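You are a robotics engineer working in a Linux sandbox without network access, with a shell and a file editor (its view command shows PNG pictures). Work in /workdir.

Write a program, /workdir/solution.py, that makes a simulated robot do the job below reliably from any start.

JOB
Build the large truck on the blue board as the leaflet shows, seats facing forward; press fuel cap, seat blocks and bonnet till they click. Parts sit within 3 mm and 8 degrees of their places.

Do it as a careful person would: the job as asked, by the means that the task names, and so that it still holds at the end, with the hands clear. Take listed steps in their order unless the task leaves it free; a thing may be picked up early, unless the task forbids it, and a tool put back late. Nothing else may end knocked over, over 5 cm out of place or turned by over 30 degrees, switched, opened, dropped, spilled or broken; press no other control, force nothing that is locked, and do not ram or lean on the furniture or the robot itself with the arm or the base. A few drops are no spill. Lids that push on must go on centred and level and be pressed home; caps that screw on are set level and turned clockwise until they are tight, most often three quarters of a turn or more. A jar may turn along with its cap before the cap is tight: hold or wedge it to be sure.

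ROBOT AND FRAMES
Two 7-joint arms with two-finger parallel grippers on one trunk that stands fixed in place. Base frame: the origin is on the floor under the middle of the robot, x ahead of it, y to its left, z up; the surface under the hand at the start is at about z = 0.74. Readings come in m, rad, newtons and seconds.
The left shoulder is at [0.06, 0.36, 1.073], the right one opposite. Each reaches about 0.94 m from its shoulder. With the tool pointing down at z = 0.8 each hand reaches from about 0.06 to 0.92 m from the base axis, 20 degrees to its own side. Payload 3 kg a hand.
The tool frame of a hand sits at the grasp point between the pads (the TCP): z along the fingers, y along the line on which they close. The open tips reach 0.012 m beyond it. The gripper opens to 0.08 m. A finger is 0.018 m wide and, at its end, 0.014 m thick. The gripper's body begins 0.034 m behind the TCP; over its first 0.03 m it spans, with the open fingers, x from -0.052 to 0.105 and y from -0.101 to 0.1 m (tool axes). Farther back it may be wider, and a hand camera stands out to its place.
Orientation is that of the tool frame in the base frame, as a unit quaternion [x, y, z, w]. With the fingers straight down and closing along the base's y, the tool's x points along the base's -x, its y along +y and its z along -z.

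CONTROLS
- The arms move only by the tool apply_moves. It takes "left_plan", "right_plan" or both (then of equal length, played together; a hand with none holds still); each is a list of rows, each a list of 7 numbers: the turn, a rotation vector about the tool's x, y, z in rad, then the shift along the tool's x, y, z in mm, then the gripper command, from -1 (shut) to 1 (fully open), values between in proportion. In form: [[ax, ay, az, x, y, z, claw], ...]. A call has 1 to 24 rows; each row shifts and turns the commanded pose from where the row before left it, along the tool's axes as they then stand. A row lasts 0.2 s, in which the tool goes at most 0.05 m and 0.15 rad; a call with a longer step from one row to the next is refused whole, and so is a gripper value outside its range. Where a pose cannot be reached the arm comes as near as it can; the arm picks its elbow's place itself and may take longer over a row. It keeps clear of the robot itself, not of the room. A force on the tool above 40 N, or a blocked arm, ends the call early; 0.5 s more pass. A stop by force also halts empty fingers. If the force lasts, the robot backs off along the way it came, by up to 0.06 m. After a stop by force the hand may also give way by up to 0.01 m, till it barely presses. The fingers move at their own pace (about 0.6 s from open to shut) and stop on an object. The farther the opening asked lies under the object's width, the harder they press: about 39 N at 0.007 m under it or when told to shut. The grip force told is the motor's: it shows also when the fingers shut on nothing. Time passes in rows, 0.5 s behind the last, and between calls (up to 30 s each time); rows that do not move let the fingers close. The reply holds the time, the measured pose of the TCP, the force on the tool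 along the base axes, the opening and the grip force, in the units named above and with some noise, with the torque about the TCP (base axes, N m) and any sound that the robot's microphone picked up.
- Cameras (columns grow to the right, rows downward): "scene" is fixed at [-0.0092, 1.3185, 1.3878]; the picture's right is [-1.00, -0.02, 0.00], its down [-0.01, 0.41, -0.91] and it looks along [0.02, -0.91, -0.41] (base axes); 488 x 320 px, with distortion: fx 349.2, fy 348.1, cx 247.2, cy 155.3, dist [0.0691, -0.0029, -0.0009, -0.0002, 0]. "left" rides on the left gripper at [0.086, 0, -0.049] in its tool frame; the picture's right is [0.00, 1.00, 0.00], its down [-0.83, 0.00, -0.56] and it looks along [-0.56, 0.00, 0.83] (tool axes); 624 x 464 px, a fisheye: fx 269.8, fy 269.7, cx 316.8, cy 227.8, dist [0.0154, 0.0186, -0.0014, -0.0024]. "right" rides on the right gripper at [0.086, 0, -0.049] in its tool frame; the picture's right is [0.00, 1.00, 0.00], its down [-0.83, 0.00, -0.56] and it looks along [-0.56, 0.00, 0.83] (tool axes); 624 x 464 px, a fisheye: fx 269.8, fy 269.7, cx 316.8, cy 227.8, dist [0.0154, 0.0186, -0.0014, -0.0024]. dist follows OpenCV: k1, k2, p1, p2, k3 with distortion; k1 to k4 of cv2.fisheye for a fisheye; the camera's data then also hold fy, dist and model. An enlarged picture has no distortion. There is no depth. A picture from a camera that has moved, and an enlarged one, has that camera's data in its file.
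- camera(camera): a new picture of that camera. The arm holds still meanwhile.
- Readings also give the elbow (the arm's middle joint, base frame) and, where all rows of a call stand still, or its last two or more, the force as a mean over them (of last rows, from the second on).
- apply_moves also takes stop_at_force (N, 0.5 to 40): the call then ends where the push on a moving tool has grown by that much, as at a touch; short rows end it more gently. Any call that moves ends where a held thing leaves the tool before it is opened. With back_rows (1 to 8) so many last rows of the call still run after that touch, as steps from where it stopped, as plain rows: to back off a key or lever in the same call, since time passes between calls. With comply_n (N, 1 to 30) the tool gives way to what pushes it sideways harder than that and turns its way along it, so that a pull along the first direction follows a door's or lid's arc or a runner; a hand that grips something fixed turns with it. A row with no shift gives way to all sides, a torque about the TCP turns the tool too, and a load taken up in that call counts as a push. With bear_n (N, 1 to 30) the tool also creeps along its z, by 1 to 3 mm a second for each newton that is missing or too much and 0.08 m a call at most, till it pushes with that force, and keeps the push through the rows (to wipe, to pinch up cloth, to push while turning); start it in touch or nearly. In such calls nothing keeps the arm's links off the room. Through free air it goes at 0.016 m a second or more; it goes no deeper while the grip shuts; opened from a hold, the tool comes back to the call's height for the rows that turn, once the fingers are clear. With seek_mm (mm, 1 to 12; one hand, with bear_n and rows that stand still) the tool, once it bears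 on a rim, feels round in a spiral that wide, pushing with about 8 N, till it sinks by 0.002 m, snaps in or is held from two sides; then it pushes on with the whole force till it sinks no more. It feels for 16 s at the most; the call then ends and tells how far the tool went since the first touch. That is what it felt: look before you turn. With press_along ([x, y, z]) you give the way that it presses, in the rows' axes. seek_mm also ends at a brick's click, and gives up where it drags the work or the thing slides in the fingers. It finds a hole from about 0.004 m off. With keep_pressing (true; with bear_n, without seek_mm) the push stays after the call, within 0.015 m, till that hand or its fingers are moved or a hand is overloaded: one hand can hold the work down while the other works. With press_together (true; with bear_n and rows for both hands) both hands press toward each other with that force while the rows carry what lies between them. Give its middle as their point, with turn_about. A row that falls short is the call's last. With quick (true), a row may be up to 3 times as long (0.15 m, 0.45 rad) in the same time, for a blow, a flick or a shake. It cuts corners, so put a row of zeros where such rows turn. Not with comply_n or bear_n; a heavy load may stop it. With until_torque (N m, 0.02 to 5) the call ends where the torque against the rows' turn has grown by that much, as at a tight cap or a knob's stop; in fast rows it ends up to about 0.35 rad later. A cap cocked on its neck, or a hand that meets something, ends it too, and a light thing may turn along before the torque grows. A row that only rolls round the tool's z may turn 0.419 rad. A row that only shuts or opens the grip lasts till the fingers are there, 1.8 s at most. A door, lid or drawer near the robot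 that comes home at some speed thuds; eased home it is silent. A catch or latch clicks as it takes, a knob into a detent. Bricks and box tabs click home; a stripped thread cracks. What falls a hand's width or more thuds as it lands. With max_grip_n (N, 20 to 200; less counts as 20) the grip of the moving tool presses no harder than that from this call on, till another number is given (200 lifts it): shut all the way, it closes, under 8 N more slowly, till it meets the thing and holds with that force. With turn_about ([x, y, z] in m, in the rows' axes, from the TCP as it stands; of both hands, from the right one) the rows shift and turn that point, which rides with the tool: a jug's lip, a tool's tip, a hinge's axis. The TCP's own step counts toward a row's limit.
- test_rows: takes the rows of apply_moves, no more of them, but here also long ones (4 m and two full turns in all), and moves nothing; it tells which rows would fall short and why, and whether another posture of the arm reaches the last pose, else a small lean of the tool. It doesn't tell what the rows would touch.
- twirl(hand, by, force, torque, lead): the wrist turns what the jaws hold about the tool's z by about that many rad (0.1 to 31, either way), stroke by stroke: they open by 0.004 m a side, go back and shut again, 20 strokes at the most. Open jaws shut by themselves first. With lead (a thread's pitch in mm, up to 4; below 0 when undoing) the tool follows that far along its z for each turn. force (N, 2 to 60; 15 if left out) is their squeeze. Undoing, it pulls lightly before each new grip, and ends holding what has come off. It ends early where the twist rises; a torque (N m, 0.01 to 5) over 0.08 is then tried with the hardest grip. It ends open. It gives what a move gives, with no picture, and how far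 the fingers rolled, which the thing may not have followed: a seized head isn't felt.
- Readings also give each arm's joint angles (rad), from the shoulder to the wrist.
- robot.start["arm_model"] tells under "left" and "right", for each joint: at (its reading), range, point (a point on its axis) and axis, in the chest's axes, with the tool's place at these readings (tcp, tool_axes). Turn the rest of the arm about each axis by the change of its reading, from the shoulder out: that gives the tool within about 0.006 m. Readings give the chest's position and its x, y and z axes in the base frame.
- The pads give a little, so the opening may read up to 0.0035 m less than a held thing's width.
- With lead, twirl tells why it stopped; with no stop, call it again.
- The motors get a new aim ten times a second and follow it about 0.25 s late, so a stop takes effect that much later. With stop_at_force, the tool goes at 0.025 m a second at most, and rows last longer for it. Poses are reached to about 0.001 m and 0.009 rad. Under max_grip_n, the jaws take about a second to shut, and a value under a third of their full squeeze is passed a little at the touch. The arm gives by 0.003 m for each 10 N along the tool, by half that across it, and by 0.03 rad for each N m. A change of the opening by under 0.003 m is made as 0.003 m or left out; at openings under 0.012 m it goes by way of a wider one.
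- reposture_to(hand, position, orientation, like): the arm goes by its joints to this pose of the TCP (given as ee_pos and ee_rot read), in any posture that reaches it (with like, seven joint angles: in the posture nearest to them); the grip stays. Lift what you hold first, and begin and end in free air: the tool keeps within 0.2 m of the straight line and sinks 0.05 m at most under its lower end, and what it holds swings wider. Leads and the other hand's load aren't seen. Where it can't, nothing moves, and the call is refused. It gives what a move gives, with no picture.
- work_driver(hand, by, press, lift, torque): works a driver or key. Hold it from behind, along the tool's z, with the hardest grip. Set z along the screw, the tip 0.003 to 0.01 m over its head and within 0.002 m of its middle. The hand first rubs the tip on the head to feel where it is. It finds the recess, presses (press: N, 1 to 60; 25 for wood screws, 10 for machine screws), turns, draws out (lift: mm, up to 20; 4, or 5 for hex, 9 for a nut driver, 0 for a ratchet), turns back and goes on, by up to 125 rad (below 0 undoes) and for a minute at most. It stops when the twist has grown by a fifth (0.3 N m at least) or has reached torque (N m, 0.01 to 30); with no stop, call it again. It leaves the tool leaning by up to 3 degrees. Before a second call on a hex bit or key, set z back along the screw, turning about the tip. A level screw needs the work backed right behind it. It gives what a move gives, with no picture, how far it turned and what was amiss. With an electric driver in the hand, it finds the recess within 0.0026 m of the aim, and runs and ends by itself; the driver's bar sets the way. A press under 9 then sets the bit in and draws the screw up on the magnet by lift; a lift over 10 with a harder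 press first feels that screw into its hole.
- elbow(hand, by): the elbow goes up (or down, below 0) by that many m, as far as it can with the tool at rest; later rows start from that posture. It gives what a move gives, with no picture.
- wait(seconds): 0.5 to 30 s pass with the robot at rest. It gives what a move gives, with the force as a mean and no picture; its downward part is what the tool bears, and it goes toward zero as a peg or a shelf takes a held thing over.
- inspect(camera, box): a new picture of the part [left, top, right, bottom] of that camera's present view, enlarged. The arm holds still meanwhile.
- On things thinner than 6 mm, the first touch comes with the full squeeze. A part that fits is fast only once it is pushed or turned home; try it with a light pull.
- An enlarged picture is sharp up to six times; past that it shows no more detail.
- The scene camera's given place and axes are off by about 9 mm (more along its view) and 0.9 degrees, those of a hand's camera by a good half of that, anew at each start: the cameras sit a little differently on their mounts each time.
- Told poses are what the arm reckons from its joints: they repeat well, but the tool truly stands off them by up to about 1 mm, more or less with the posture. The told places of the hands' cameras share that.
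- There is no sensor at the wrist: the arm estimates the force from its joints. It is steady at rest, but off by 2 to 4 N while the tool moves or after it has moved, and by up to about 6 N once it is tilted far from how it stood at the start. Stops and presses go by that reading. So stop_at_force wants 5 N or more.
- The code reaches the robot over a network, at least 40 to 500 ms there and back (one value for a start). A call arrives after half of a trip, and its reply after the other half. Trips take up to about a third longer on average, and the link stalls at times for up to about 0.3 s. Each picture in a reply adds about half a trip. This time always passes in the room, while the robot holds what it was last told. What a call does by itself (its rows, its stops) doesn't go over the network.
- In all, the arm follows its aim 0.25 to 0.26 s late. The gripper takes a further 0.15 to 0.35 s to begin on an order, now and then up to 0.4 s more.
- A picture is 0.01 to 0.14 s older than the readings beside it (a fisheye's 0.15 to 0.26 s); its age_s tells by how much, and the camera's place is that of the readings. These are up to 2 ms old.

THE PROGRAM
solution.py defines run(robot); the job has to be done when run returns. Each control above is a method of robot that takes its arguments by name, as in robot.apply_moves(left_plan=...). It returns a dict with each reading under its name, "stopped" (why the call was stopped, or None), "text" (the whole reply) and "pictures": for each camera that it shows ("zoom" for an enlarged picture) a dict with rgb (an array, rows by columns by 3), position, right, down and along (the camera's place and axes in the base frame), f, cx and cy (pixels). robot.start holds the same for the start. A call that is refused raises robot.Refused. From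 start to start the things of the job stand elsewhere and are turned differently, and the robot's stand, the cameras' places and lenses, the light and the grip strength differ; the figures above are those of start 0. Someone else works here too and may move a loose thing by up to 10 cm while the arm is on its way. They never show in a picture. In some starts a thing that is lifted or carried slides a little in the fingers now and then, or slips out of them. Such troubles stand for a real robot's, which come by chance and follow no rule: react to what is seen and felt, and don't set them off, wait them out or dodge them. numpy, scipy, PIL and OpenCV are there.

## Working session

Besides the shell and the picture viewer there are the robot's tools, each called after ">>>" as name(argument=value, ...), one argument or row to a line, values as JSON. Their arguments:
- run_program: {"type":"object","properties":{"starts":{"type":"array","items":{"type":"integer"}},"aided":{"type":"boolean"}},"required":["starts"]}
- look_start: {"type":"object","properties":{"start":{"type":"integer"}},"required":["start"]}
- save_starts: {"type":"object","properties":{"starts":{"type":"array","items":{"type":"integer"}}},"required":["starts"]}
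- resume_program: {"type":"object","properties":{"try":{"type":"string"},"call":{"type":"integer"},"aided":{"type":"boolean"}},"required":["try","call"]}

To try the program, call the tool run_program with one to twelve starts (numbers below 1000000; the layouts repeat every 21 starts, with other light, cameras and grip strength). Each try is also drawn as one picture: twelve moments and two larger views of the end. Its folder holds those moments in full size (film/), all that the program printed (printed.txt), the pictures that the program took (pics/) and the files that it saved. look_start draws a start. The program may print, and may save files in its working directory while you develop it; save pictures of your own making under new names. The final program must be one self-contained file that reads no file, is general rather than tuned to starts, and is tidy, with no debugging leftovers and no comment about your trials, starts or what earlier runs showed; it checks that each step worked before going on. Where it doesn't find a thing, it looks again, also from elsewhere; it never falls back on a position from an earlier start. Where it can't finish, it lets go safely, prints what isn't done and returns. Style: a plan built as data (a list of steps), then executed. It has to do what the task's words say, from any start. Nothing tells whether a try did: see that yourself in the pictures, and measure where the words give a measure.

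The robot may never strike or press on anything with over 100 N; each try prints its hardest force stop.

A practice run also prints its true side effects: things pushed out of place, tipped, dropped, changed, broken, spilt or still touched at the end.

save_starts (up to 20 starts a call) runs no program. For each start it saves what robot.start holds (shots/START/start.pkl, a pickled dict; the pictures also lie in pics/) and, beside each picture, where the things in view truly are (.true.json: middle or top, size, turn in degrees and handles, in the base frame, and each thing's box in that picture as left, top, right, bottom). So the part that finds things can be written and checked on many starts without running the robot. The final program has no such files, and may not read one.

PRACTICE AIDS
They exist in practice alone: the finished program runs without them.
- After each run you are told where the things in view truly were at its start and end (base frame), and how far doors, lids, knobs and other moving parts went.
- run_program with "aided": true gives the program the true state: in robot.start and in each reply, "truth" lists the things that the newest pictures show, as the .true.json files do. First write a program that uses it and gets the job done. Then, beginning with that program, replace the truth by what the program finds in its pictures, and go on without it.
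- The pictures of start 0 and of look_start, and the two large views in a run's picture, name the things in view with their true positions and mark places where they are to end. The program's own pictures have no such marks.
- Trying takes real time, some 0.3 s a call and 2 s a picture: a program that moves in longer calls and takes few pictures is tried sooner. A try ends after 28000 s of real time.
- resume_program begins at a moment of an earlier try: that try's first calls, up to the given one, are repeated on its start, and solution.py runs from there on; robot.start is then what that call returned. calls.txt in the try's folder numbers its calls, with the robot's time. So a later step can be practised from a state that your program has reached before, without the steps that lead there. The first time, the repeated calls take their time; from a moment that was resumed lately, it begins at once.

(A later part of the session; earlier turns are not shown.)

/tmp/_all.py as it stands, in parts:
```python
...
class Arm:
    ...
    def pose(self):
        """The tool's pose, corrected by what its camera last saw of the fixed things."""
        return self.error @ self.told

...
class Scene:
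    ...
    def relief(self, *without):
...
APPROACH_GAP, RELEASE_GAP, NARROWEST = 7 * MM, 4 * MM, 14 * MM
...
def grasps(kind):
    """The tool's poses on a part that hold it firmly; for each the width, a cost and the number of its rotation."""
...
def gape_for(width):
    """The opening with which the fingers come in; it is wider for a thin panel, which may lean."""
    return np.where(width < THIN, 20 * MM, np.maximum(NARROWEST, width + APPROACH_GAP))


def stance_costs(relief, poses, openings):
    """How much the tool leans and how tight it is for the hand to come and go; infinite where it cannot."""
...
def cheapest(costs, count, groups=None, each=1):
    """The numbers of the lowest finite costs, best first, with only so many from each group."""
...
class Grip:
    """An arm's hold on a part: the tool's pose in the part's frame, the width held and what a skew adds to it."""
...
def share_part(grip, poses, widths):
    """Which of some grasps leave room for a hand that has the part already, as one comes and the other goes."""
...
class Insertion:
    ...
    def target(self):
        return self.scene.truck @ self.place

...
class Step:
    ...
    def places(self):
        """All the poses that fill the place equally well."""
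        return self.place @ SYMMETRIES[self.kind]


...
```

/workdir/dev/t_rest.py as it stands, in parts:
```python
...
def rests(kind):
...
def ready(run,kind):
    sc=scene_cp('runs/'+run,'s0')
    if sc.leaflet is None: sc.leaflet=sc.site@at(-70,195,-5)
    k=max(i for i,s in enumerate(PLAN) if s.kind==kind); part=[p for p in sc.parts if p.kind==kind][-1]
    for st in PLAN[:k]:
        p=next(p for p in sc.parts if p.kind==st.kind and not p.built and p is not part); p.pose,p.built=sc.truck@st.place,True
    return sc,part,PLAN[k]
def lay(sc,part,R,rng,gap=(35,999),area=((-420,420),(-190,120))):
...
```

```bash
cd /workdir; sed -n 96,269p src/a_geometry.py; cat dev/main_drop.py dev/drop_hook.py dev/ed.py dev/lg.sh dev/lint.py
```

```text
class Solid:
    """A convex body, given by its corners in millimetres."""

    def __init__(self, corners, pose=None):
        self.corners = np.asarray(corners, float) * MM
        if pose is not None:
            self.corners = moved(pose, self.corners)
        planes = []
        for plane in ConvexHull(self.corners).equations:
            if not any(np.abs(plane - known).max() < 1e-5 for known in planes):
                planes.append(plane)
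        self.planes = np.array(planes)

    def heights(self, points):
        """How far the points lie above the plane of each face."""
        return points @ self.planes[:, :3].T + self.planes[:, 3]

    def edges(self):
        on_face = np.abs(self.heights(self.corners)) < 1e-7
        shared = on_face.T.astype(int) @ on_face
        for i, j in zip(*np.nonzero(np.triu(shared >= 2, 1))):
            ends = self.corners[on_face[:, i] & on_face[:, j]]
            along = ends @ np.cross(self.planes[i, :3], self.planes[j, :3])
            yield ends[along.argmin()], ends[along.argmax()], self.planes[i, :3], self.planes[j, :3]

    def skin(self, spacing):
        """Points spread over the faces, with the normals there."""
        for plane, height in zip(self.planes, self.heights(self.corners).T):
            face = self.corners[np.abs(height) < 1e-7]
            middle = face.mean(0)
            first = unit(np.cross(plane[:3], np.eye(3)[np.abs(plane[:3]).argmin()]))
            axes = np.array([first, np.cross(plane[:3], first)])
            reach = np.floor(np.abs((face - middle) @ axes.T).max(0) / spacing)
            grid = np.meshgrid(*[np.arange(-n, n + 1) * spacing for n in reach])
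            points = middle + np.stack(grid, -1).reshape(-1, 2) @ axes
            points = points[self.heights(points).max(1) < 1e-7]
            yield np.hstack([points, np.tile(plane[:3], (len(points), 1))])


def span(extent):
    """An interval, given by its ends or by its half width."""
    return (-extent, extent) if np.isscalar(extent) else tuple(sorted(extent))


def box(x, y, z, bevel=0.0, pose=None):
    spans = np.array([span(x), span(y), span(z)], float)
    corners = np.array(list(itertools.product(*spans)))
    inward = np.sign(spans.mean(1) - corners) * bevel
    return Solid(np.vstack([corners + inward * (1 - axis) for axis in np.eye(3)]), pose)


def layers(*levels, pose=None):
    """The hull of level rectangles, each given as (x extent, y extent, z)."""
    return Solid([(a, b, z) for x, y, z in levels for a in span(x) for b in span(y)], pose)


def lathe(*rings, pose=None, sides=24):
    """The hull of level circles, each given as (radius, z)."""
    angles = np.arange(sides) * 2 * np.pi / sides
    return Solid([(r * np.cos(a), r * np.sin(a), z) for r, z in rings for a in angles], pose)


def pierced(x, y, z, holes, pose=None):
    """A box with upright rectangular holes right through it, as a list of boxes."""
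    holes = [(span(a), span(b)) for a, b in holes]
    cuts = sorted({*span(x), *(end for hole, _ in holes for end in hole)})
    pieces = []
    for strip in zip(cuts, cuts[1:]):
        gaps = [end for a, b in holes if a[0] < np.mean(strip) < a[1] for end in b]
        ends = sorted([*span(y), *gaps])
        pieces += [box(strip, side, z, pose=pose) for side in zip(ends[::2], ends[1::2])]
    return pieces


def outline(corners, normal, closed=True):
    """Edges that are drawn on a face; corners in millimetres."""
    corners, normal = np.asarray(corners, float) * MM, np.asarray(normal, float)
    ends = np.roll(corners, -1, 0)
    return [(a, b, normal, normal) for a, b in list(zip(corners, ends))[:None if closed else -1]]


def circle(radius, z, up=1):
    angles = np.arange(24) * np.pi / 12
    return outline([(radius * np.cos(a), radius * np.sin(a), z) for a in angles], (0, 0, up))


class Shape:
    """A union of solids, with sample points on its edges and on its faces."""

    def __init__(self, solids, marks=(), spacing=2.0, colour=None):
        self.solids, self.colour = solids, colour
        self.planes = np.vstack([solid.planes for solid in solids])
        self.starts = np.cumsum([0] + [len(solid.planes) for solid in solids[:-1]])
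        self.corners = np.vstack([solid.corners for solid in solids])
        self.low, self.high = self.corners.min(0), self.corners.max(0)
        self.centre = (self.low + self.high) / 2
        self.radius = norm(self.corners - self.centre).max()
        samples = self.sample([e for solid in solids for e in solid.edges()], spacing * MM)
        samples = samples[self.is_crease(samples)]
        if marks:
            samples = np.vstack([samples, self.sample(marks, spacing * MM)])
        self.points, self.tangents, self.side_a, self.side_b = np.split(samples, 4, axis=1)
        bend = (self.side_a * self.side_b).sum(1)
        self.drawn = bend > 0.9999
        self.rounded = (bend > 0.9) & ~self.drawn
        skin = np.vstack([face for solid in solids for face in solid.skin(1.5 * spacing * MM)])
        skin = skin[self.distance(skin[:, :3] + 0.2 * MM * skin[:, 3:]) > 0]
        self.skin, self.skin_normals = skin[:, :3], skin[:, 3:]
        self.hull_points = np.vstack([self.corners[ConvexHull(self.corners).vertices], self.points[::3]])

    @staticmethod
    def sample(edges, spacing):
        rows = []
        for start, end, side_a, side_b in edges:
            count = max(1, round(norm(end - start) / spacing))
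            rows += [np.r_[start + (end - start) * (k + 0.5) / count, unit(end - start), side_a, side_b]
                     for k in range(count)]
        return np.array(rows)

    def is_crease(self, samples):
        """Tells true edges of the union from seams and from edges that lie inside it."""
        point, _, side_a, side_b = np.split(samples, 4, axis=1)
        cosine = (side_a * side_b).sum(1, keepdims=True)
        beyond_a, beyond_b = unit(side_a - cosine * side_b), unit(side_b - cosine * side_a)
        probes = (beyond_a - 0.1 * side_b, beyond_b - 0.1 * side_a, side_a + side_b)
        a, b, outside = (self.distance(point + 0.05 * MM * probe) < 0 for probe in probes)
        return np.where(outside, a ^ b, ~a & ~b)

    def distance(self, points):
        """Roughly how far the points lie outside the shape; negative inside it."""
        heights = points @ self.planes[:, :3].T + self.planes[:, 3]
        return np.maximum.reduceat(heights, self.starts, axis=-1).min(-1)

    def edges_facing(self, eye, among=True):
        """The numbers of the edge samples that show from a point."""
        sight = unit(eye - self.points)
        facing_a, facing_b = (sight * self.side_a).sum(1), (sight * self.side_b).sum(1)
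        shows = np.where(self.rounded, facing_a * facing_b <= 0, np.maximum(facing_a, facing_b) > 0.03)
        index = np.flatnonzero(shows & (np.abs((sight * self.tangents).sum(1)) < 0.95) & among)
        return index[self.drawn[index] | ~self.hides(self.points[index] + 0.3 * MM * sight[index], eye, -0.03 * MM)]

    def raster(self, pose):
        """The underside and top over whole millimetres of the level plane, and their first cell."""
        corners = moved(pose, self.corners)[:, :2] / MM
        first = np.floor(corners.min(0)).astype(int)
        under = np.full(np.ceil(corners.max(0)).astype(int) - first + 1, np.inf)
        top = -under
        for solid in self.solids:
            corners = moved(pose, solid.corners)[:, :2] / MM
            low, high = np.floor(corners.min(0)).astype(int), np.ceil(corners.max(0)).astype(int) + 1
            planes = solid.planes @ inverse(pose)
            rise = np.where(np.abs(planes[:, 2]) < 1e-6, 1e-6, planes[:, 2])
            xs, ys = (np.arange(a, b)[:, None] * MM for a, b in zip(low, high))
            levels = -((xs * planes[:, 0])[:, None] + ys * planes[:, 1] + planes[:, 3] - 1e-5) / rise
            lower, upper = levels[..., rise < 0].max(-1), levels[..., rise > 0].min(-1)
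            window = tuple(slice(a, b) for a, b in zip(low - first, high - first))
            under[window] = np.minimum(under[window], np.where(lower <= upper, lower, np.inf))
            top[window] = np.maximum(top[window], np.where(lower <= upper, upper, -np.inf))
        return under, top, first

    def hides(self, points, eye, margin):
        """Whether the shape, grown by a margin, stands between the points and the eye."""
        sight = eye - points
        nearest = np.clip(((self.centre - points) * sight).sum(1) / (sight * sight).sum(1), 0, 1)
        hidden = norm(points + nearest[:, None] * sight - self.centre) < self.radius + abs(margin)
        if hidden.any():
            planes = self.planes.astype(np.float32)
            near = points[hidden].astype(np.float32) @ planes[:, :3].T + (planes[:, 3] - margin)
            fall = near - (planes[:, :3] @ eye.astype(np.float32) + (planes[:, 3] - margin))
            crossing = near / np.where(np.abs(fall) < 1e-9, np.float32(1e-9), fall)
            enters = np.maximum.reduceat(np.where(fall > -1e-9, crossing, 0), self.starts, axis=1)
            leaves = np.minimum.reduceat(np.where(fall > -1e-9, 1, crossing), self.starts, axis=1)
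            hidden[hidden] = (np.maximum(enters, 0) < np.minimum(leaves, 1)).any(1)
        return hidden
import warnings; warnings.filterwarnings("ignore", "Gimbal")
LAST = 99
DROP = {"armed": False}
_follow = Arm.follow
def _dropping_follow(self, poses, **options):
    if DROP["armed"] and self.load and not options and len(poses) >= 6 and not self.other.load:
        DROP["armed"] = False
        k = max(1, int(DROP["share"] * len(poses)))
        _follow(self, poses[:k])
        aim = self.aim_opening
        log("DROP", self.load.kind, rep(inverse(DROP["scene"].site) @ self.load_pose))
        self.aim_opening = min(FULL_OPENING, self.opening + 0.012); _follow(self, [self.pose] * 2)
        self.aim_opening = aim; _follow(self, [self.pose] * 2)
        return "the held thing left the tool"
    return _follow(self, poses, **options)
Arm.follow = _dropping_follow
def run(robot):
    scene = begin(robot)
    if not STATE:
        calibrate(scene); checkpoint(scene, "cal")
        survey(scene); checkpoint(scene, "s0")
    k = 0
    rng = np.random.default_rng(int(abs(robot.start["left_ee_pos"][0]) * 1e4)); odds = np.array([{"seat block": .08, "seat": .1, "door": .12}.get(s.kind, .45) for s in PLAN])
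    drops, shares = rng.random(20) < odds, rng.uniform(0.1, 0.6, 20); print("drops at", np.flatnonzero(drops))
    try:
        for k, step in enumerate(PLAN):
            if k < sum(p.built for p in scene.parts): continue
            log("=== STEP", k, step.kind); DROP.update(armed=drops[k], share=shares[k], scene=scene)
            if not carry_out(scene, step): print("FAILED step", k); break
            checkpoint(scene, "s%d" % (k + 1))
            if k >= LAST: break
        else:
            withdraw(scene)
    except Exception as e:
        print(k, repr(e)); log(traceback.format_exc())
    print("%d built, t %.0f real %.0f cpu %.0f" % (sum(p.built for p in scene.parts), Recorder.t, time.time() - _T0, time.process_time()))
DROP = {"armed": False}
_follow = Arm.follow
def _dropping_follow(self, poses, **options):
    if DROP["armed"] and self.load and not options and len(poses) >= 6 and not self.other.load:
        DROP["armed"] = False
        k = max(1, int(DROP["share"] * len(poses)))
        _follow(self, poses[:k])
        aim = self.aim_opening
        log("DROP", self.load.kind, rep(inverse(DROP["scene"].site) @ self.load_pose))
        self.aim_opening = min(FULL_OPENING, self.opening + 0.012); _follow(self, [self.pose] * 2)
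        self.aim_opening = aim; _follow(self, [self.pose] * 2)
        return "the held thing left the tool"
    return _follow(self, poses, **options)
Arm.follow = _dropping_follow
def sub(f,a,b,n=1):
    f=f if '/' in f else '/workdir/src/'+[g for g in __import__('os').listdir('/workdir/src') if g.startswith(f+'_')][0]
    s=open(f).read(); assert s.count(a)>=1,(f,a); open(f,'w').write(s.replace(a,b) if n==0 else s.replace(a,b,n))
def cut(f,a,b,new):
    """replace from the start of a up to (not including) b; b=None: to the end"""
    f=f if '/' in f else '/workdir/src/'+[g for g in __import__('os').listdir('/workdir/src') if g.startswith(f+'_')][0]
    s=open(f).read(); i=s.index(a); j=len(s) if b is None else s.index(b,i+1); open(f,'w').write(s[:i]+new+s[j:])
#!/bin/bash
# lg.sh RUN from-regex to-regex [grep pattern]
sed -n "/$2/,/$3/p" runs/$1/log.txt | grep -E "${4:-STEP|move|closed|pass|line up|height|CHECK|reply|rouble|wound|unwind|aside|observer}" | grep -vE "reply.*\[.stopped in row [0-9]+ \((left|right) hand\): the force on the tool changed" | sed -E 's/\[ +/[/g; s/ +/ /g; s/ [0-9]+s\]/]/; s/., .stopped in row [0-9]+ \((left|right) hand\): the force on the tool changed.*//; s/the (left|right) tool went since the first touch/went/; s/stopped in row [0-9]+ \((left|right) hand\)//; s/\. / /g; s/([0-9]\.[0-9])[0-9]+ /\1 /g; s/array//g' | uniq | cut -c1-${W:-150}
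import ast,collections,re
s=open('/workdir/solution.py').read(); t=ast.parse(s); uses=collections.Counter(re.findall(r'[A-Za-z_]\w*',s))
print('once:',[n for n in {x.name for x in ast.walk(t) if isinstance(x,(ast.FunctionDef,ast.ClassDef))}|{x.id for x in ast.walk(t) if isinstance(x,ast.Name) and isinstance(x.ctx,ast.Store)}|{x.attr for x in ast.walk(t) if isinstance(x,ast.Attribute) and isinstance(x.ctx,ast.Store)}|{a.name for x in ast.walk(t) if isinstance(x,(ast.Import,ast.ImportFrom)) for a in x.names} if uses[n]==1])
import builtins
top={x.name for x in t.body if isinstance(x,(ast.FunctionDef,ast.ClassDef))}|{n.id for x in t.body if isinstance(x,ast.Assign) for n in ast.walk(x) if isinstance(n,ast.Name) and isinstance(n.ctx,ast.Store)}|{a.asname or a.name for x in t.body if isinstance(x,(ast.Import,ast.ImportFrom)) for a in x.names}|set(dir(builtins))
for f in [y for x in t.body for y in ([x] if isinstance(x,ast.FunctionDef) else x.body if isinstance(x,ast.ClassDef) else []) if isinstance(y,ast.FunctionDef)]:
    st={n.id for n in ast.walk(f) if isinstance(n,ast.Name) and isinstance(n.ctx,ast.Store)}|{a.arg for a in ast.walk(f) if isinstance(a,ast.arg)}|{h.name for h in ast.walk(f) if isinstance(h,(ast.ExceptHandler,ast.FunctionDef)) and h.name and h is not f}
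    ld={n.id for n in ast.walk(f) if isinstance(n,ast.Name) and isinstance(n.ctx,ast.Load)}
    if st-ld-{'_','self'}: print(f.name,'unused',st-ld-{'_','self'})
    if ld-st-top: print(f.name,'UNDEFINED',ld-st-top)
```

```bash
cd /workdir; W=170 dev/lg.sh 025_start9 "DROP door" "STEP 1[6-9]" "STEP|move|closed|rouble|aside|identify|put down|DROP|joint" | head -24; echo; W=170 dev/lg.sh 025_start9 "DROP fuel" "STEP 1" "STEP|move|closed|rouble|aside|identify|put down|DROP|joint" | head -12; echo;  W=170 dev/lg.sh 032_start14 "door slipped" "STEP 18" "STEP|move|closed|rouble|aside|identify|put down|DROP|joint" | head -14; echo; W=170 dev/lg.sh 032_start14 "STEP 0" "STEP 1" "STEP|move|closed|rouble|aside|identify|put down|DROP|joint" | head
```

```text
[805] DROP door [-314.2 24.3 144.8 0.3 0.2 0.2 ]
[807] Trouble the left hand was stopped: the held thing left the tool 
[815] identify door False 0.0 [-355.3 21.4 2.9 -2.9 2.3 2.93]
[815] identify door True 0.0 [-182.3 157.9 66.5 -172.4 1.2 179.42]
[840] identify door False 0.5 [-240.4 85.2 3.3 0.1 -1.0 0.67]
[843] move 0.3 [('left', 4, ([0., -0., 59., -180., 0., -180.]))]
[850] closed 4.1 4.0 [0.7 0 -0.2 -0 -0.4 0 ] 20.6
[852] Trouble the left hand was stopped: : the held thing left the tool; the commanded pose is now the measured one 
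[860] identify door False 0.2 [-246.6 17.8 -0.4 -3.3 6.4 -1.47]
[862] Trouble the door was not where it had been 
[870] identify door False 0.0 [-355.2 84.4 1.6 -0.0 4.7 -0.23]
[870] identify door True 0.3 [-142.2 39.4 23.7 1.1 76.0 90.98]
[872] Trouble the door was not where it had been 
[880] identify door False 0.5 [-244.3 16.6 0.4 0.0 -0.5 -2.74]
[882] move 0.3 [('left', 4, ([0., 0., 64., -180., 0., -180.]))]
[889] closed 4.1 4.0 [-0.2 -0 0.6 -0 -3.3 -0 ] 20.6
[910] === STEP 15 door
[912] move 0.8 [('left', 4, ([-4., 0., 64., -180., 0., -180.]))]
[919] closed 7.5 4.0 [-0.0 0 -0.4 -0 0.0 -0 ] 27.5
[921] Trouble the left hand did not get hold of the door 
[924] Trouble the door was not where it had been 
[932] identify door False 0.0 [-245.8 85.9 -3.0 0.0 -0.2 0.89]
[932] identify door True 0.1 [-144.7 15.6 72.8 -89.3 2.4 179.66]
[956] identify door False 0.1 [30.5 -57.3 31.2 2.0 -2.1 -0.44]

[65] DROP fuel cap [-60.3 -87.0 109.3 -70.6 -0.2 0.17]
[67] Trouble the left hand was stopped: the held thing left the tool 
[76] identify fuel cap False 0.3 [-61.7 -87.5 0.7 -40.4 -0.4 -0.09]
[81] joint 0.5 [-0.0 0.1 0.0 0.2 4.2 9.19] [-61.8 -87.3 -0 -39.2 -0.3 -0.16]
[81] move 5.8 [('left', 17, ([1., -1., 19., 135., -30., 180.]))]
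[85] joint 0.5 [-0 -0 0.0 -0.7 0.3 5.63] [-61.7 -87.3 0.0 -38.9 -0.4 -0.15]
[87] closed 15.9 16.8 [0.2 -0 -0.8 -0 -2.5 -0 ] 20.0
[105] === STEP 1 seat block

[656] Trouble the door slipped out of the fingers 
[664] identify door True 0.6 [-362.4 85.5 6.4 -0.3 13.8 0.21]
[671] move 0.7 [('left', 4, ([-4., 0., 64., -180., 0., -180.]))]
[678] closed 4.0 4.0 [-0.0 -0 0.0 -0 3.1 -0 ] 18.1
[701] === STEP 16 door
[704] move 0.4 [('left', 4, ([0., -0., 59., -180., 0., -180.]))]
[711] closed 4.0 4.0 [0.1 -0 -0.6 0 2.6 0 ] 17.3
[732] === STEP 17 door
[737] joint 0.6 [0.4 -0.0 0.2 4.0 -5.0 13.52] [-362.0 85.1 5.9 -0.6 13.3 -0.19]
[737] move 0.5 [('left', 4, ([0., 0., 64., -180., 0., -180.]))]
[742] joint 0.5 [0.0 -0.0 0.0 -2.1 -1.7 4.98] [-362.0 85.2 5.9 -0.3 13.1 -0.09]
[744] closed 4.0 4.0 [-0.2 -0 -0.3 -0 8.5 -0 ] 18.2
[773] === STEP 18 roof

[51] === STEP 0 fuel cap
[55] joint 0.6 [0.1 -0.0 -0.1 1.0 2.1 10.52] [27.9 -160.0 0.2 -137.3 -0.1 0.01]
[55] move 9.5 [('left', 17, ([2., -0., 19., -15., 30., -180.]))]
[60] joint 0.5 [0.0 0.0 -0.0 1.0 0.6 16.75] [27.9 -160.0 0.1 -136.4 -0.2 -0 ]
[62] closed 16.1 16.8 [0.1 -0 -0.3 0 4.1 0 ] 16.9
[64] Trouble the left hand was stopped: : the held thing left the tool; the commanded pose is now the measured one 
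[72] identify fuel cap True 0.5 [-45.0 -91.9 0.5 107.6 0.3 0.82]
[79] joint 0.5 [0.0 -0.1 -0.1 0.7 -2.4 5.54] [-44.9 -91.8 0.1 108.2 -0.1 0.36]
[79] move 4.9 [('left', 17, ([1., -0., 18., -15., -15., 180.]))]
[82] joint 0.5 [-0.0 -0 0.0 -0.7 0.9 1.64] [-44.9 -91.8 0.1 108.3 -0.0 0.33]
```

```bash
cd /workdir; export OMP_NUM_THREADS=1 OPENBLAS_NUM_THREADS=1; cat > /tmp/d1.py <<'E'
import sys; sys.path.insert(0,'/workdir/dev')
from t_rest import *
rng=np.random.default_rng(5)
def show(kind,idx,costs,poses,widths,rot,n=14):
    for k in cheapest(np.where(np.isin(np.arange(len(costs)),idx),costs,np.inf),n,rot): print('    %.1f w%.0f p%s z%s y%s'%(costs[k],widths[k]*1e3,(poses[k,:3,3]*1e3).round(),poses[k,:3,2].round(1),poses[k,:3,1].round(1)))
for kind,sel in (('dashboard',[1,5]),('fuel cap',[1,2]),('door',[1])):
  for i in sel:
    n,R,ang=rests(kind)[i]
    sc,part,st=ready('025_start7',kind); lay(sc,part,R,rng)
    poses,widths,costs,rot=grasps(kind); relief=sc.relief(part); target=sc.truck@st.places[0]
    pc=costs+stance_costs(relief,part.pose@poses,gape_for(widths)); tc=costs+stance_costs(relief,target@poses,widths+RELEASE_GAP)
    print(kind,n.round(2),len(poses),'picks',np.isfinite(pc).sum(),len(set(rot[np.isfinite(pc)])),'places',np.isfinite(tc).sum(),len(set(rot[np.isfinite(tc)])))
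    show(kind,np.flatnonzero(np.isfinite(pc)&(rot%2==0)),pc,poses,widths,rot,9); print('   place'); 
    if i==sel[0]: show(kind,np.flatnonzero(np.isfinite(tc)&(rot%2==0)),tc,poses,widths,rot,9)
    P=cheapest(tc,2000,rot,60); tot=0; best=[]
    for k in cheapest(pc,200,rot,20):
        f=share_part(Grip(sc.arms[0],poses[k],widths[k]),poses[P],widths[P]); tot+=f.sum()
        if f.any(): j=P[f][tc[P[f]].argmin()]; best.append((pc[k]+tc[j],k,j))
    print('   pairs',tot,[(round(c,1),list(cheapest(pc,150,rot,8)).count(k),list(cheapest(tc,200,rot,8)).count(j)) for c,k,j in sorted(best)[:12]])
E
python3 /tmp/d1.py | sed 's/np.float64//g'
```

```text
dashboard [-0.91 -0.   -0.41] 4430 picks 0 0 places 80 15
   place
    3.1 w16 p[-1.  0. 48.] z[ 0. -0. -1.] y[ 1. -0.  0.]
    4.3 w16 p[-1. -2. 50.] z[ 0.   0.3 -1. ] y[ 1. -0.  0.]
    4.3 w16 p[-1.  2. 50.] z[ 0.  -0.3 -1. ] y[ 1. -0.  0.]
    6.1 w16 p[-1. -0. 51.] z[ 0.   0.5 -0.9] y[ 1. -0.  0.]
    6.1 w16 p[-1.  0. 51.] z[ 0.  -0.5 -0.9] y[ 1. -0.  0.]
    8.5 w16 p[-1.  1. 50.] z[-0.  -0.7 -0.7] y[ 1. -0.  0.]
    9.3 w16 p[-1. -1. 50.] z[ 0.   0.7 -0.7] y[ 1. -0.  0.]
    10.0 w16 p[ -1. -23.  49.] z[ 0.   0.9 -0.5] y[ 1. -0.  0.]
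   pairs 0 []
dashboard [ 1.  0. -0.] 4430 picks 295 11 places 80 15
    1.2 w42 p[-10.  -1.  21.] z[1.  0.3 0. ] y[0. 0. 1.]
    1.2 w42 p[-10.   1.  21.] z[ 1.  -0.3  0. ] y[0. 0. 1.]
    1.3 w42 p[-11.   0.  21.] z[ 1. -0.  0.] y[0. 0. 1.]
    2.2 w42 p[-10.  -2.  21.] z[0.9 0.5 0. ] y[0. 0. 1.]
    3.8 w42 p[-10.  -3.  21.] z[0.7 0.7 0. ] y[0. 0. 1.]
    4.6 w42 p[-15.  -4.  21.] z[ 0.9 -0.5  0. ] y[0. 0. 1.]
   place
   pairs 70 [((8.3), 0, 1), ((8.8), 0, 1), ((8.8), 0, 1), ((9.1), 1, 1), ((9.2), 1, 1), ((9.3), 0, 1), ((9.3), 1, 1), ((9.6), 0, 1), ((10.4), 0, 1), ((10.5), 0, 1), ((10.7), 0, 1), ((10.7), 0, 1)]
fuel cap [-0.  0.  1.] 16764 picks 1265 126 places 1509 180
    2.0 w17 p[ 0. -0. -2.] z[0. 0. 1.] y[ 0. -1.  0.]
    2.0 w17 p[ 0. -0. -2.] z[-0.  0.  1.] y[ 0.5 -0.9  0. ]
    2.0 w17 p[ 0. -0. -2.] z[-0.  0.  1.] y[ 0.9 -0.5  0. ]
    2.0 w17 p[ 0. -0. -2.] z[-0.  0.  1.] y[ 1. -0.  0.]
    2.0 w17 p[ 0.  0. -2.] z[-0. -0.  1.] y[1.  0.3 0. ]
    2.0 w17 p[ 0.  0. -2.] z[-0. -0.  1.] y[0.9 0.5 0. ]
    2.0 w17 p[ 0.  0. -2.] z[-0. -0.  1.] y[0.7 0.7 0. ]
    2.0 w17 p[ 0.  0. -2.] z[-0. -0.  1.] y[0.5 0.9 0. ]
    2.0 w17 p[ 0. -0. -2.] z[-0.  0.  1.] y[ 1.  -0.3  0. ]
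   place
    2.5 w17 p[-0. -0. 16.] z[ 0.  0. -1.] y[0.3 1.  0. ]
    2.5 w17 p[ 0.  0. 16.] z[-0. -0. -1.] y[ 0.3 -1.   0. ]
    2.5 w17 p[ 0.  0. 16.] z[-0. -0. -1.] y[ 0. -1.  0.]
    2.5 w17 p[ 0.  0. 16.] z[ 0. -0. -1.] y[ 0.5 -0.9  0. ]
    2.5 w17 p[-0.  0. 16.] z[ 0. -0. -1.] y[ 0.9 -0.5  0. ]
    2.5 w17 p[ 0.  0. 16.] z[ 0. -0. -1.] y[ 0.7 -0.7  0. ]
    2.5 w17 p[-0.  0. 16.] z[ 0.  0. -1.] y[0.5 0.9 0. ]
    2.5 w17 p[-0. -0. 16.] z[ 0.  0. -1.] y[0.7 0.7 0. ]
    2.5 w17 p[-0.  0. 16.] z[ 0. -0. -1.] y[1.  0.3 0. ]
   pairs 5133 [((6.9), 1, 0), ((6.9), 1, 0), ((6.9), 1, 0), ((6.9), 1, 0), ((6.9), 1, 0), ((6.9), 1, 0), ((6.9), 1, 0), ((6.9), 1, 0), ((6.9), 1, 0), ((6.9), 1, 0), ((6.9), 1, 0), ((6.9), 1, 0)]
fuel cap [-0.99 -0.13 -0.  ] 16764 picks 243 30 places 1509 180
    1.3 w14 p[10. -0.  7.] z[-1.  0.  0.] y[0. 0. 1.]
    1.3 w14 p[10.  3.  7.] z[-1.  -0.3  0. ] y[0. 0. 1.]
    1.9 w14 p[10.  6.  7.] z[-0.9 -0.5  0. ] y[0. 0. 1.]
    2.7 w14 p[12. -3.  7.] z[-1.   0.3  0. ] y[0. 0. 1.]
    3.2 w14 p[10.  4.  7.] z[-0.7 -0.7  0. ] y[0. 0. 1.]
    3.3 w17 p[10.  0.  7.] z[-1.  0.  0.] y[ 0. -1.  0.]
    3.3 w17 p[10.  3.  7.] z[-1.  -0.3  0. ] y[ 0.3 -1.   0. ]
    4.0 w17 p[11.  0.  4.] z[-1.   0.   0.3] y[ 0. -1.  0.]
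    4.0 w17 p[10.  3.  4.] z[-0.9 -0.2  0.3] y[ 0.3 -1.   0. ]
   place
   pairs 691 [((7.8), 0, 0), ((7.8), 0, 0), ((8.0), 0, 0), ((8.0), 0, 0), ((8.0), 0, 0), ((8.5), 0, 0), ((8.5), 0, 0), ((8.5), 0, 0), ((8.5), 0, 0), ((8.7), 0, 0), ((8.8), 0, 0), ((8.8), 0, 0)]
door [ 0. -1.  0.] 12624 picks 0 0 places 811 13
   place
    0.3 w4 p[ 0.  0. 64.] z[-0. -0. -1.] y[ 0. -1.  0.]
    0.5 w4 p[ 1.  0. 61.] z[ 0.3 -0.  -1. ] y[ 0. -1.  0.]
    0.5 w4 p[ 0.  0. 66.] z[-0.3 -0.  -1. ] y[ 0. -1.  0.]
    1.1 w4 p[ 3.  0. 73.] z[-0.5 -0.  -0.9] y[ 0. -1.  0.]
    1.7 w4 p[-1.  0. 70.] z[ 0.5 -0.  -0.9] y[ 0. -1.  0.]
    5.6 w4 p[21.  0. 78.] z[-0.7 -0.  -0.7] y[ 0. -1.  0.]
   pairs 0 []
```

```bash
cd /workdir; grep -h -A12 "aside" runs/02[5-9]*/log.txt runs/03*/log.txt | grep -E "aside|closed" | sed -E 's/ +/ /g' | cut -c1-140 | head -50
```

```text
[246 582s] aside seat block left 28.02 0.0 [ -0. -7. 20. 90. -30. 180.]
[251 595s] closed 27.8 28.02 [ 0.31 -0. -0.17 0. -3.55 -0. ] 20.1
[663 1570s] aside bonnet left 69.22 0.0 [ -0. -14. 2. 90. 30. -0.]
[673 1606s] closed 68.4 69.22 [ 0.09 -0. 0.22 0. -6.06 -0. ] 19.9
[788 1869s] aside windscreen left 58.02 4.22 [ 8. 3. 29. -75. 0. 98.]
[793 1884s] closed 56.9 58.02 [-0.54 0. -0.1 -0. -0.19 0. ] 18.8
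[176 474s] aside seat block right 30.02 5.13 [ -1. 0. 19. 168. -15. -177.]
[183 500s] closed 29.8 30.02 [-0.33 -0. -0.41 0. -3.74 -0. ] 17.9
[236 624s] aside seat block right 28.02 0.0 [ -0. 9. 10. 90. 60. 180.]
[243 641s] closed 28.1 28.02 [ 0.02 -0. -0.38 -0. 2.06 -0. ] 16.9
[582 1552s] aside engine right 44.02 0.0 [ -0. -3. 20. -90. 15. -180.]
[587 1569s] closed 43.5 44.02 [ 0.12 -0. -0.43 0. 1.75 -0. ] 19.7
[599 1595s] aside engine right 34.02 0.0 [ 0. 0. 17. 0. 0. 180.]
[604 1608s] closed 33.3 34.02 [-0.13 0. -0.65 -0. 3.92 0. ] 20.3
[733 1934s] aside windscreen left 58.02 4.22 [ 9. -1. 29. -75. 0. 98.]
[738 1949s] closed 57.1 58.02 [ 0.18 -0. -0.08 -0. 3.42 0. ] 20.0
[1061 2780s] aside door left 4.02 0.0 [ 1. 0. 61. 0. -15. 180.]
[1069 2806s] closed 7.5 4.02 [ 0.39 -0. -0.84 -0. 3.39 -0. ] 23.7
[1081 2849s] closed 3.5 4.02 [-0. -0. -0.93 0. -2.15 0. ] 21.7
[241 661s] aside dashboard left 16.02 4.82 [ -1. 4. 46. -78. -0. -180.]
[248 681s] closed 15.6 16.02 [-0.29 0. -1.03 -0. 1.06 0. ] 17.0
[416 906s] aside engine right 34.02 0.0 [ -2. 0. 17. 0. -15. 180.]
[421 919s] closed 33.4 34.02 [ 0.29 0. -0.28 0. -3.66 0. ] 17.8
[232 578s] aside seat block left 30.02 9.09 [ -9. 0. 25. -12. -15. 175.]
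[240 603s] closed 29.4 30.02 [ 0.72 0. -0.3 -0. 0.09 0. ] 19.9
[517 1310s] aside engine right 44.02 0.0 [ -0. 0. 17. 90. 0. 180.]
[522 1324s] closed 43.4 44.02 [-0.4 0. 0.09 0. -4.17 -0. ] 20.2
[534 1351s] aside engine right 34.02 0.0 [ 0. 0. 17. -180. 0. -180.]
[539 1365s] closed 33.3 34.02 [ 0.61 0. -0.72 0. 2.37 0. ] 19.7
[934 2252s] aside seat right 32.02 0.0 [ 4. 0. 6. -0. 45. 180.]
[941 2267s] closed 32.0 32.02 [-0.33 -0. -0.14 0. -0.29 -0. ] 18.8
[954 2294s] aside seat right 32.02 0.0 [ 6. 0. 4. -180. 75. 0.]
[961 2312s] closed 32.0 32.02 [ 0.46 -0. -0.5 -0. 6.95 -0. ] 18.9
[386 939s] aside engine right 44.02 0.0 [ -0. -1. 19. -90. -15. -180.]
[392 961s] closed 43.4 44.02 [ 0. 0. 0.04 0. -0.87 -0. ] 16.1
[405 988s] aside engine right 34.02 0.0 [ 0. 0. 17. 0. 0. 180.]
[410 1004s] closed 33.4 34.02 [-0.65 0. -0.44 0. 2.83 -0. ] 15.9
[423 1035s] aside engine right 34.02 0.0 [ 0. 0. 17. -180. 0. -180.]
[428 1047s] closed 33.4 34.02 [ 0.05 -0. -0.48 0. 1. 0. ] 16.3
[441 1077s] aside engine right 34.02 0.0 [ 0. 0. 17. 0. 0. 180.]
[446 1090s] closed 33.4 34.02 [ 0.17 -0. 0.27 -0. -2.84 -0. ] 16.0
[575 1399s] aside dashboard right 16.02 19.62 [ -1. -2. 50. 116. 14. -158.]
[582 1419s] closed 15.4 16.02 [-1.66 0. -5.16 0. 9.42 0. ] 12.0
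[392 912s] aside seat left 32.02 13.95 [ 13. 0. 2. -23. 58. 144.]
[400 936s] closed 33.3 32.02 [-0.06 -0. -0.4 -0. 0.58 0. ] 17.4
[429 1014s] aside seat right 32.02 0.0 [ 6. 0. 4. 0. -75. -0.]
[439 1044s] closed 32.0 32.02 [ 0.09 -0. -0.07 0. 4.9 0. ] 17.5
[337 725s] aside seat left 32.02 9.15 [ -5. 0. 33. 157. -58. -168.]
[344 742s] closed 31.9 32.02 [-0.22 -0. -0.36 0. -4.62 0. ] 20.1
[653 1454s] aside door left 4.02 0.0 [ 0. 0. 64. -180. 0. -180.]
```

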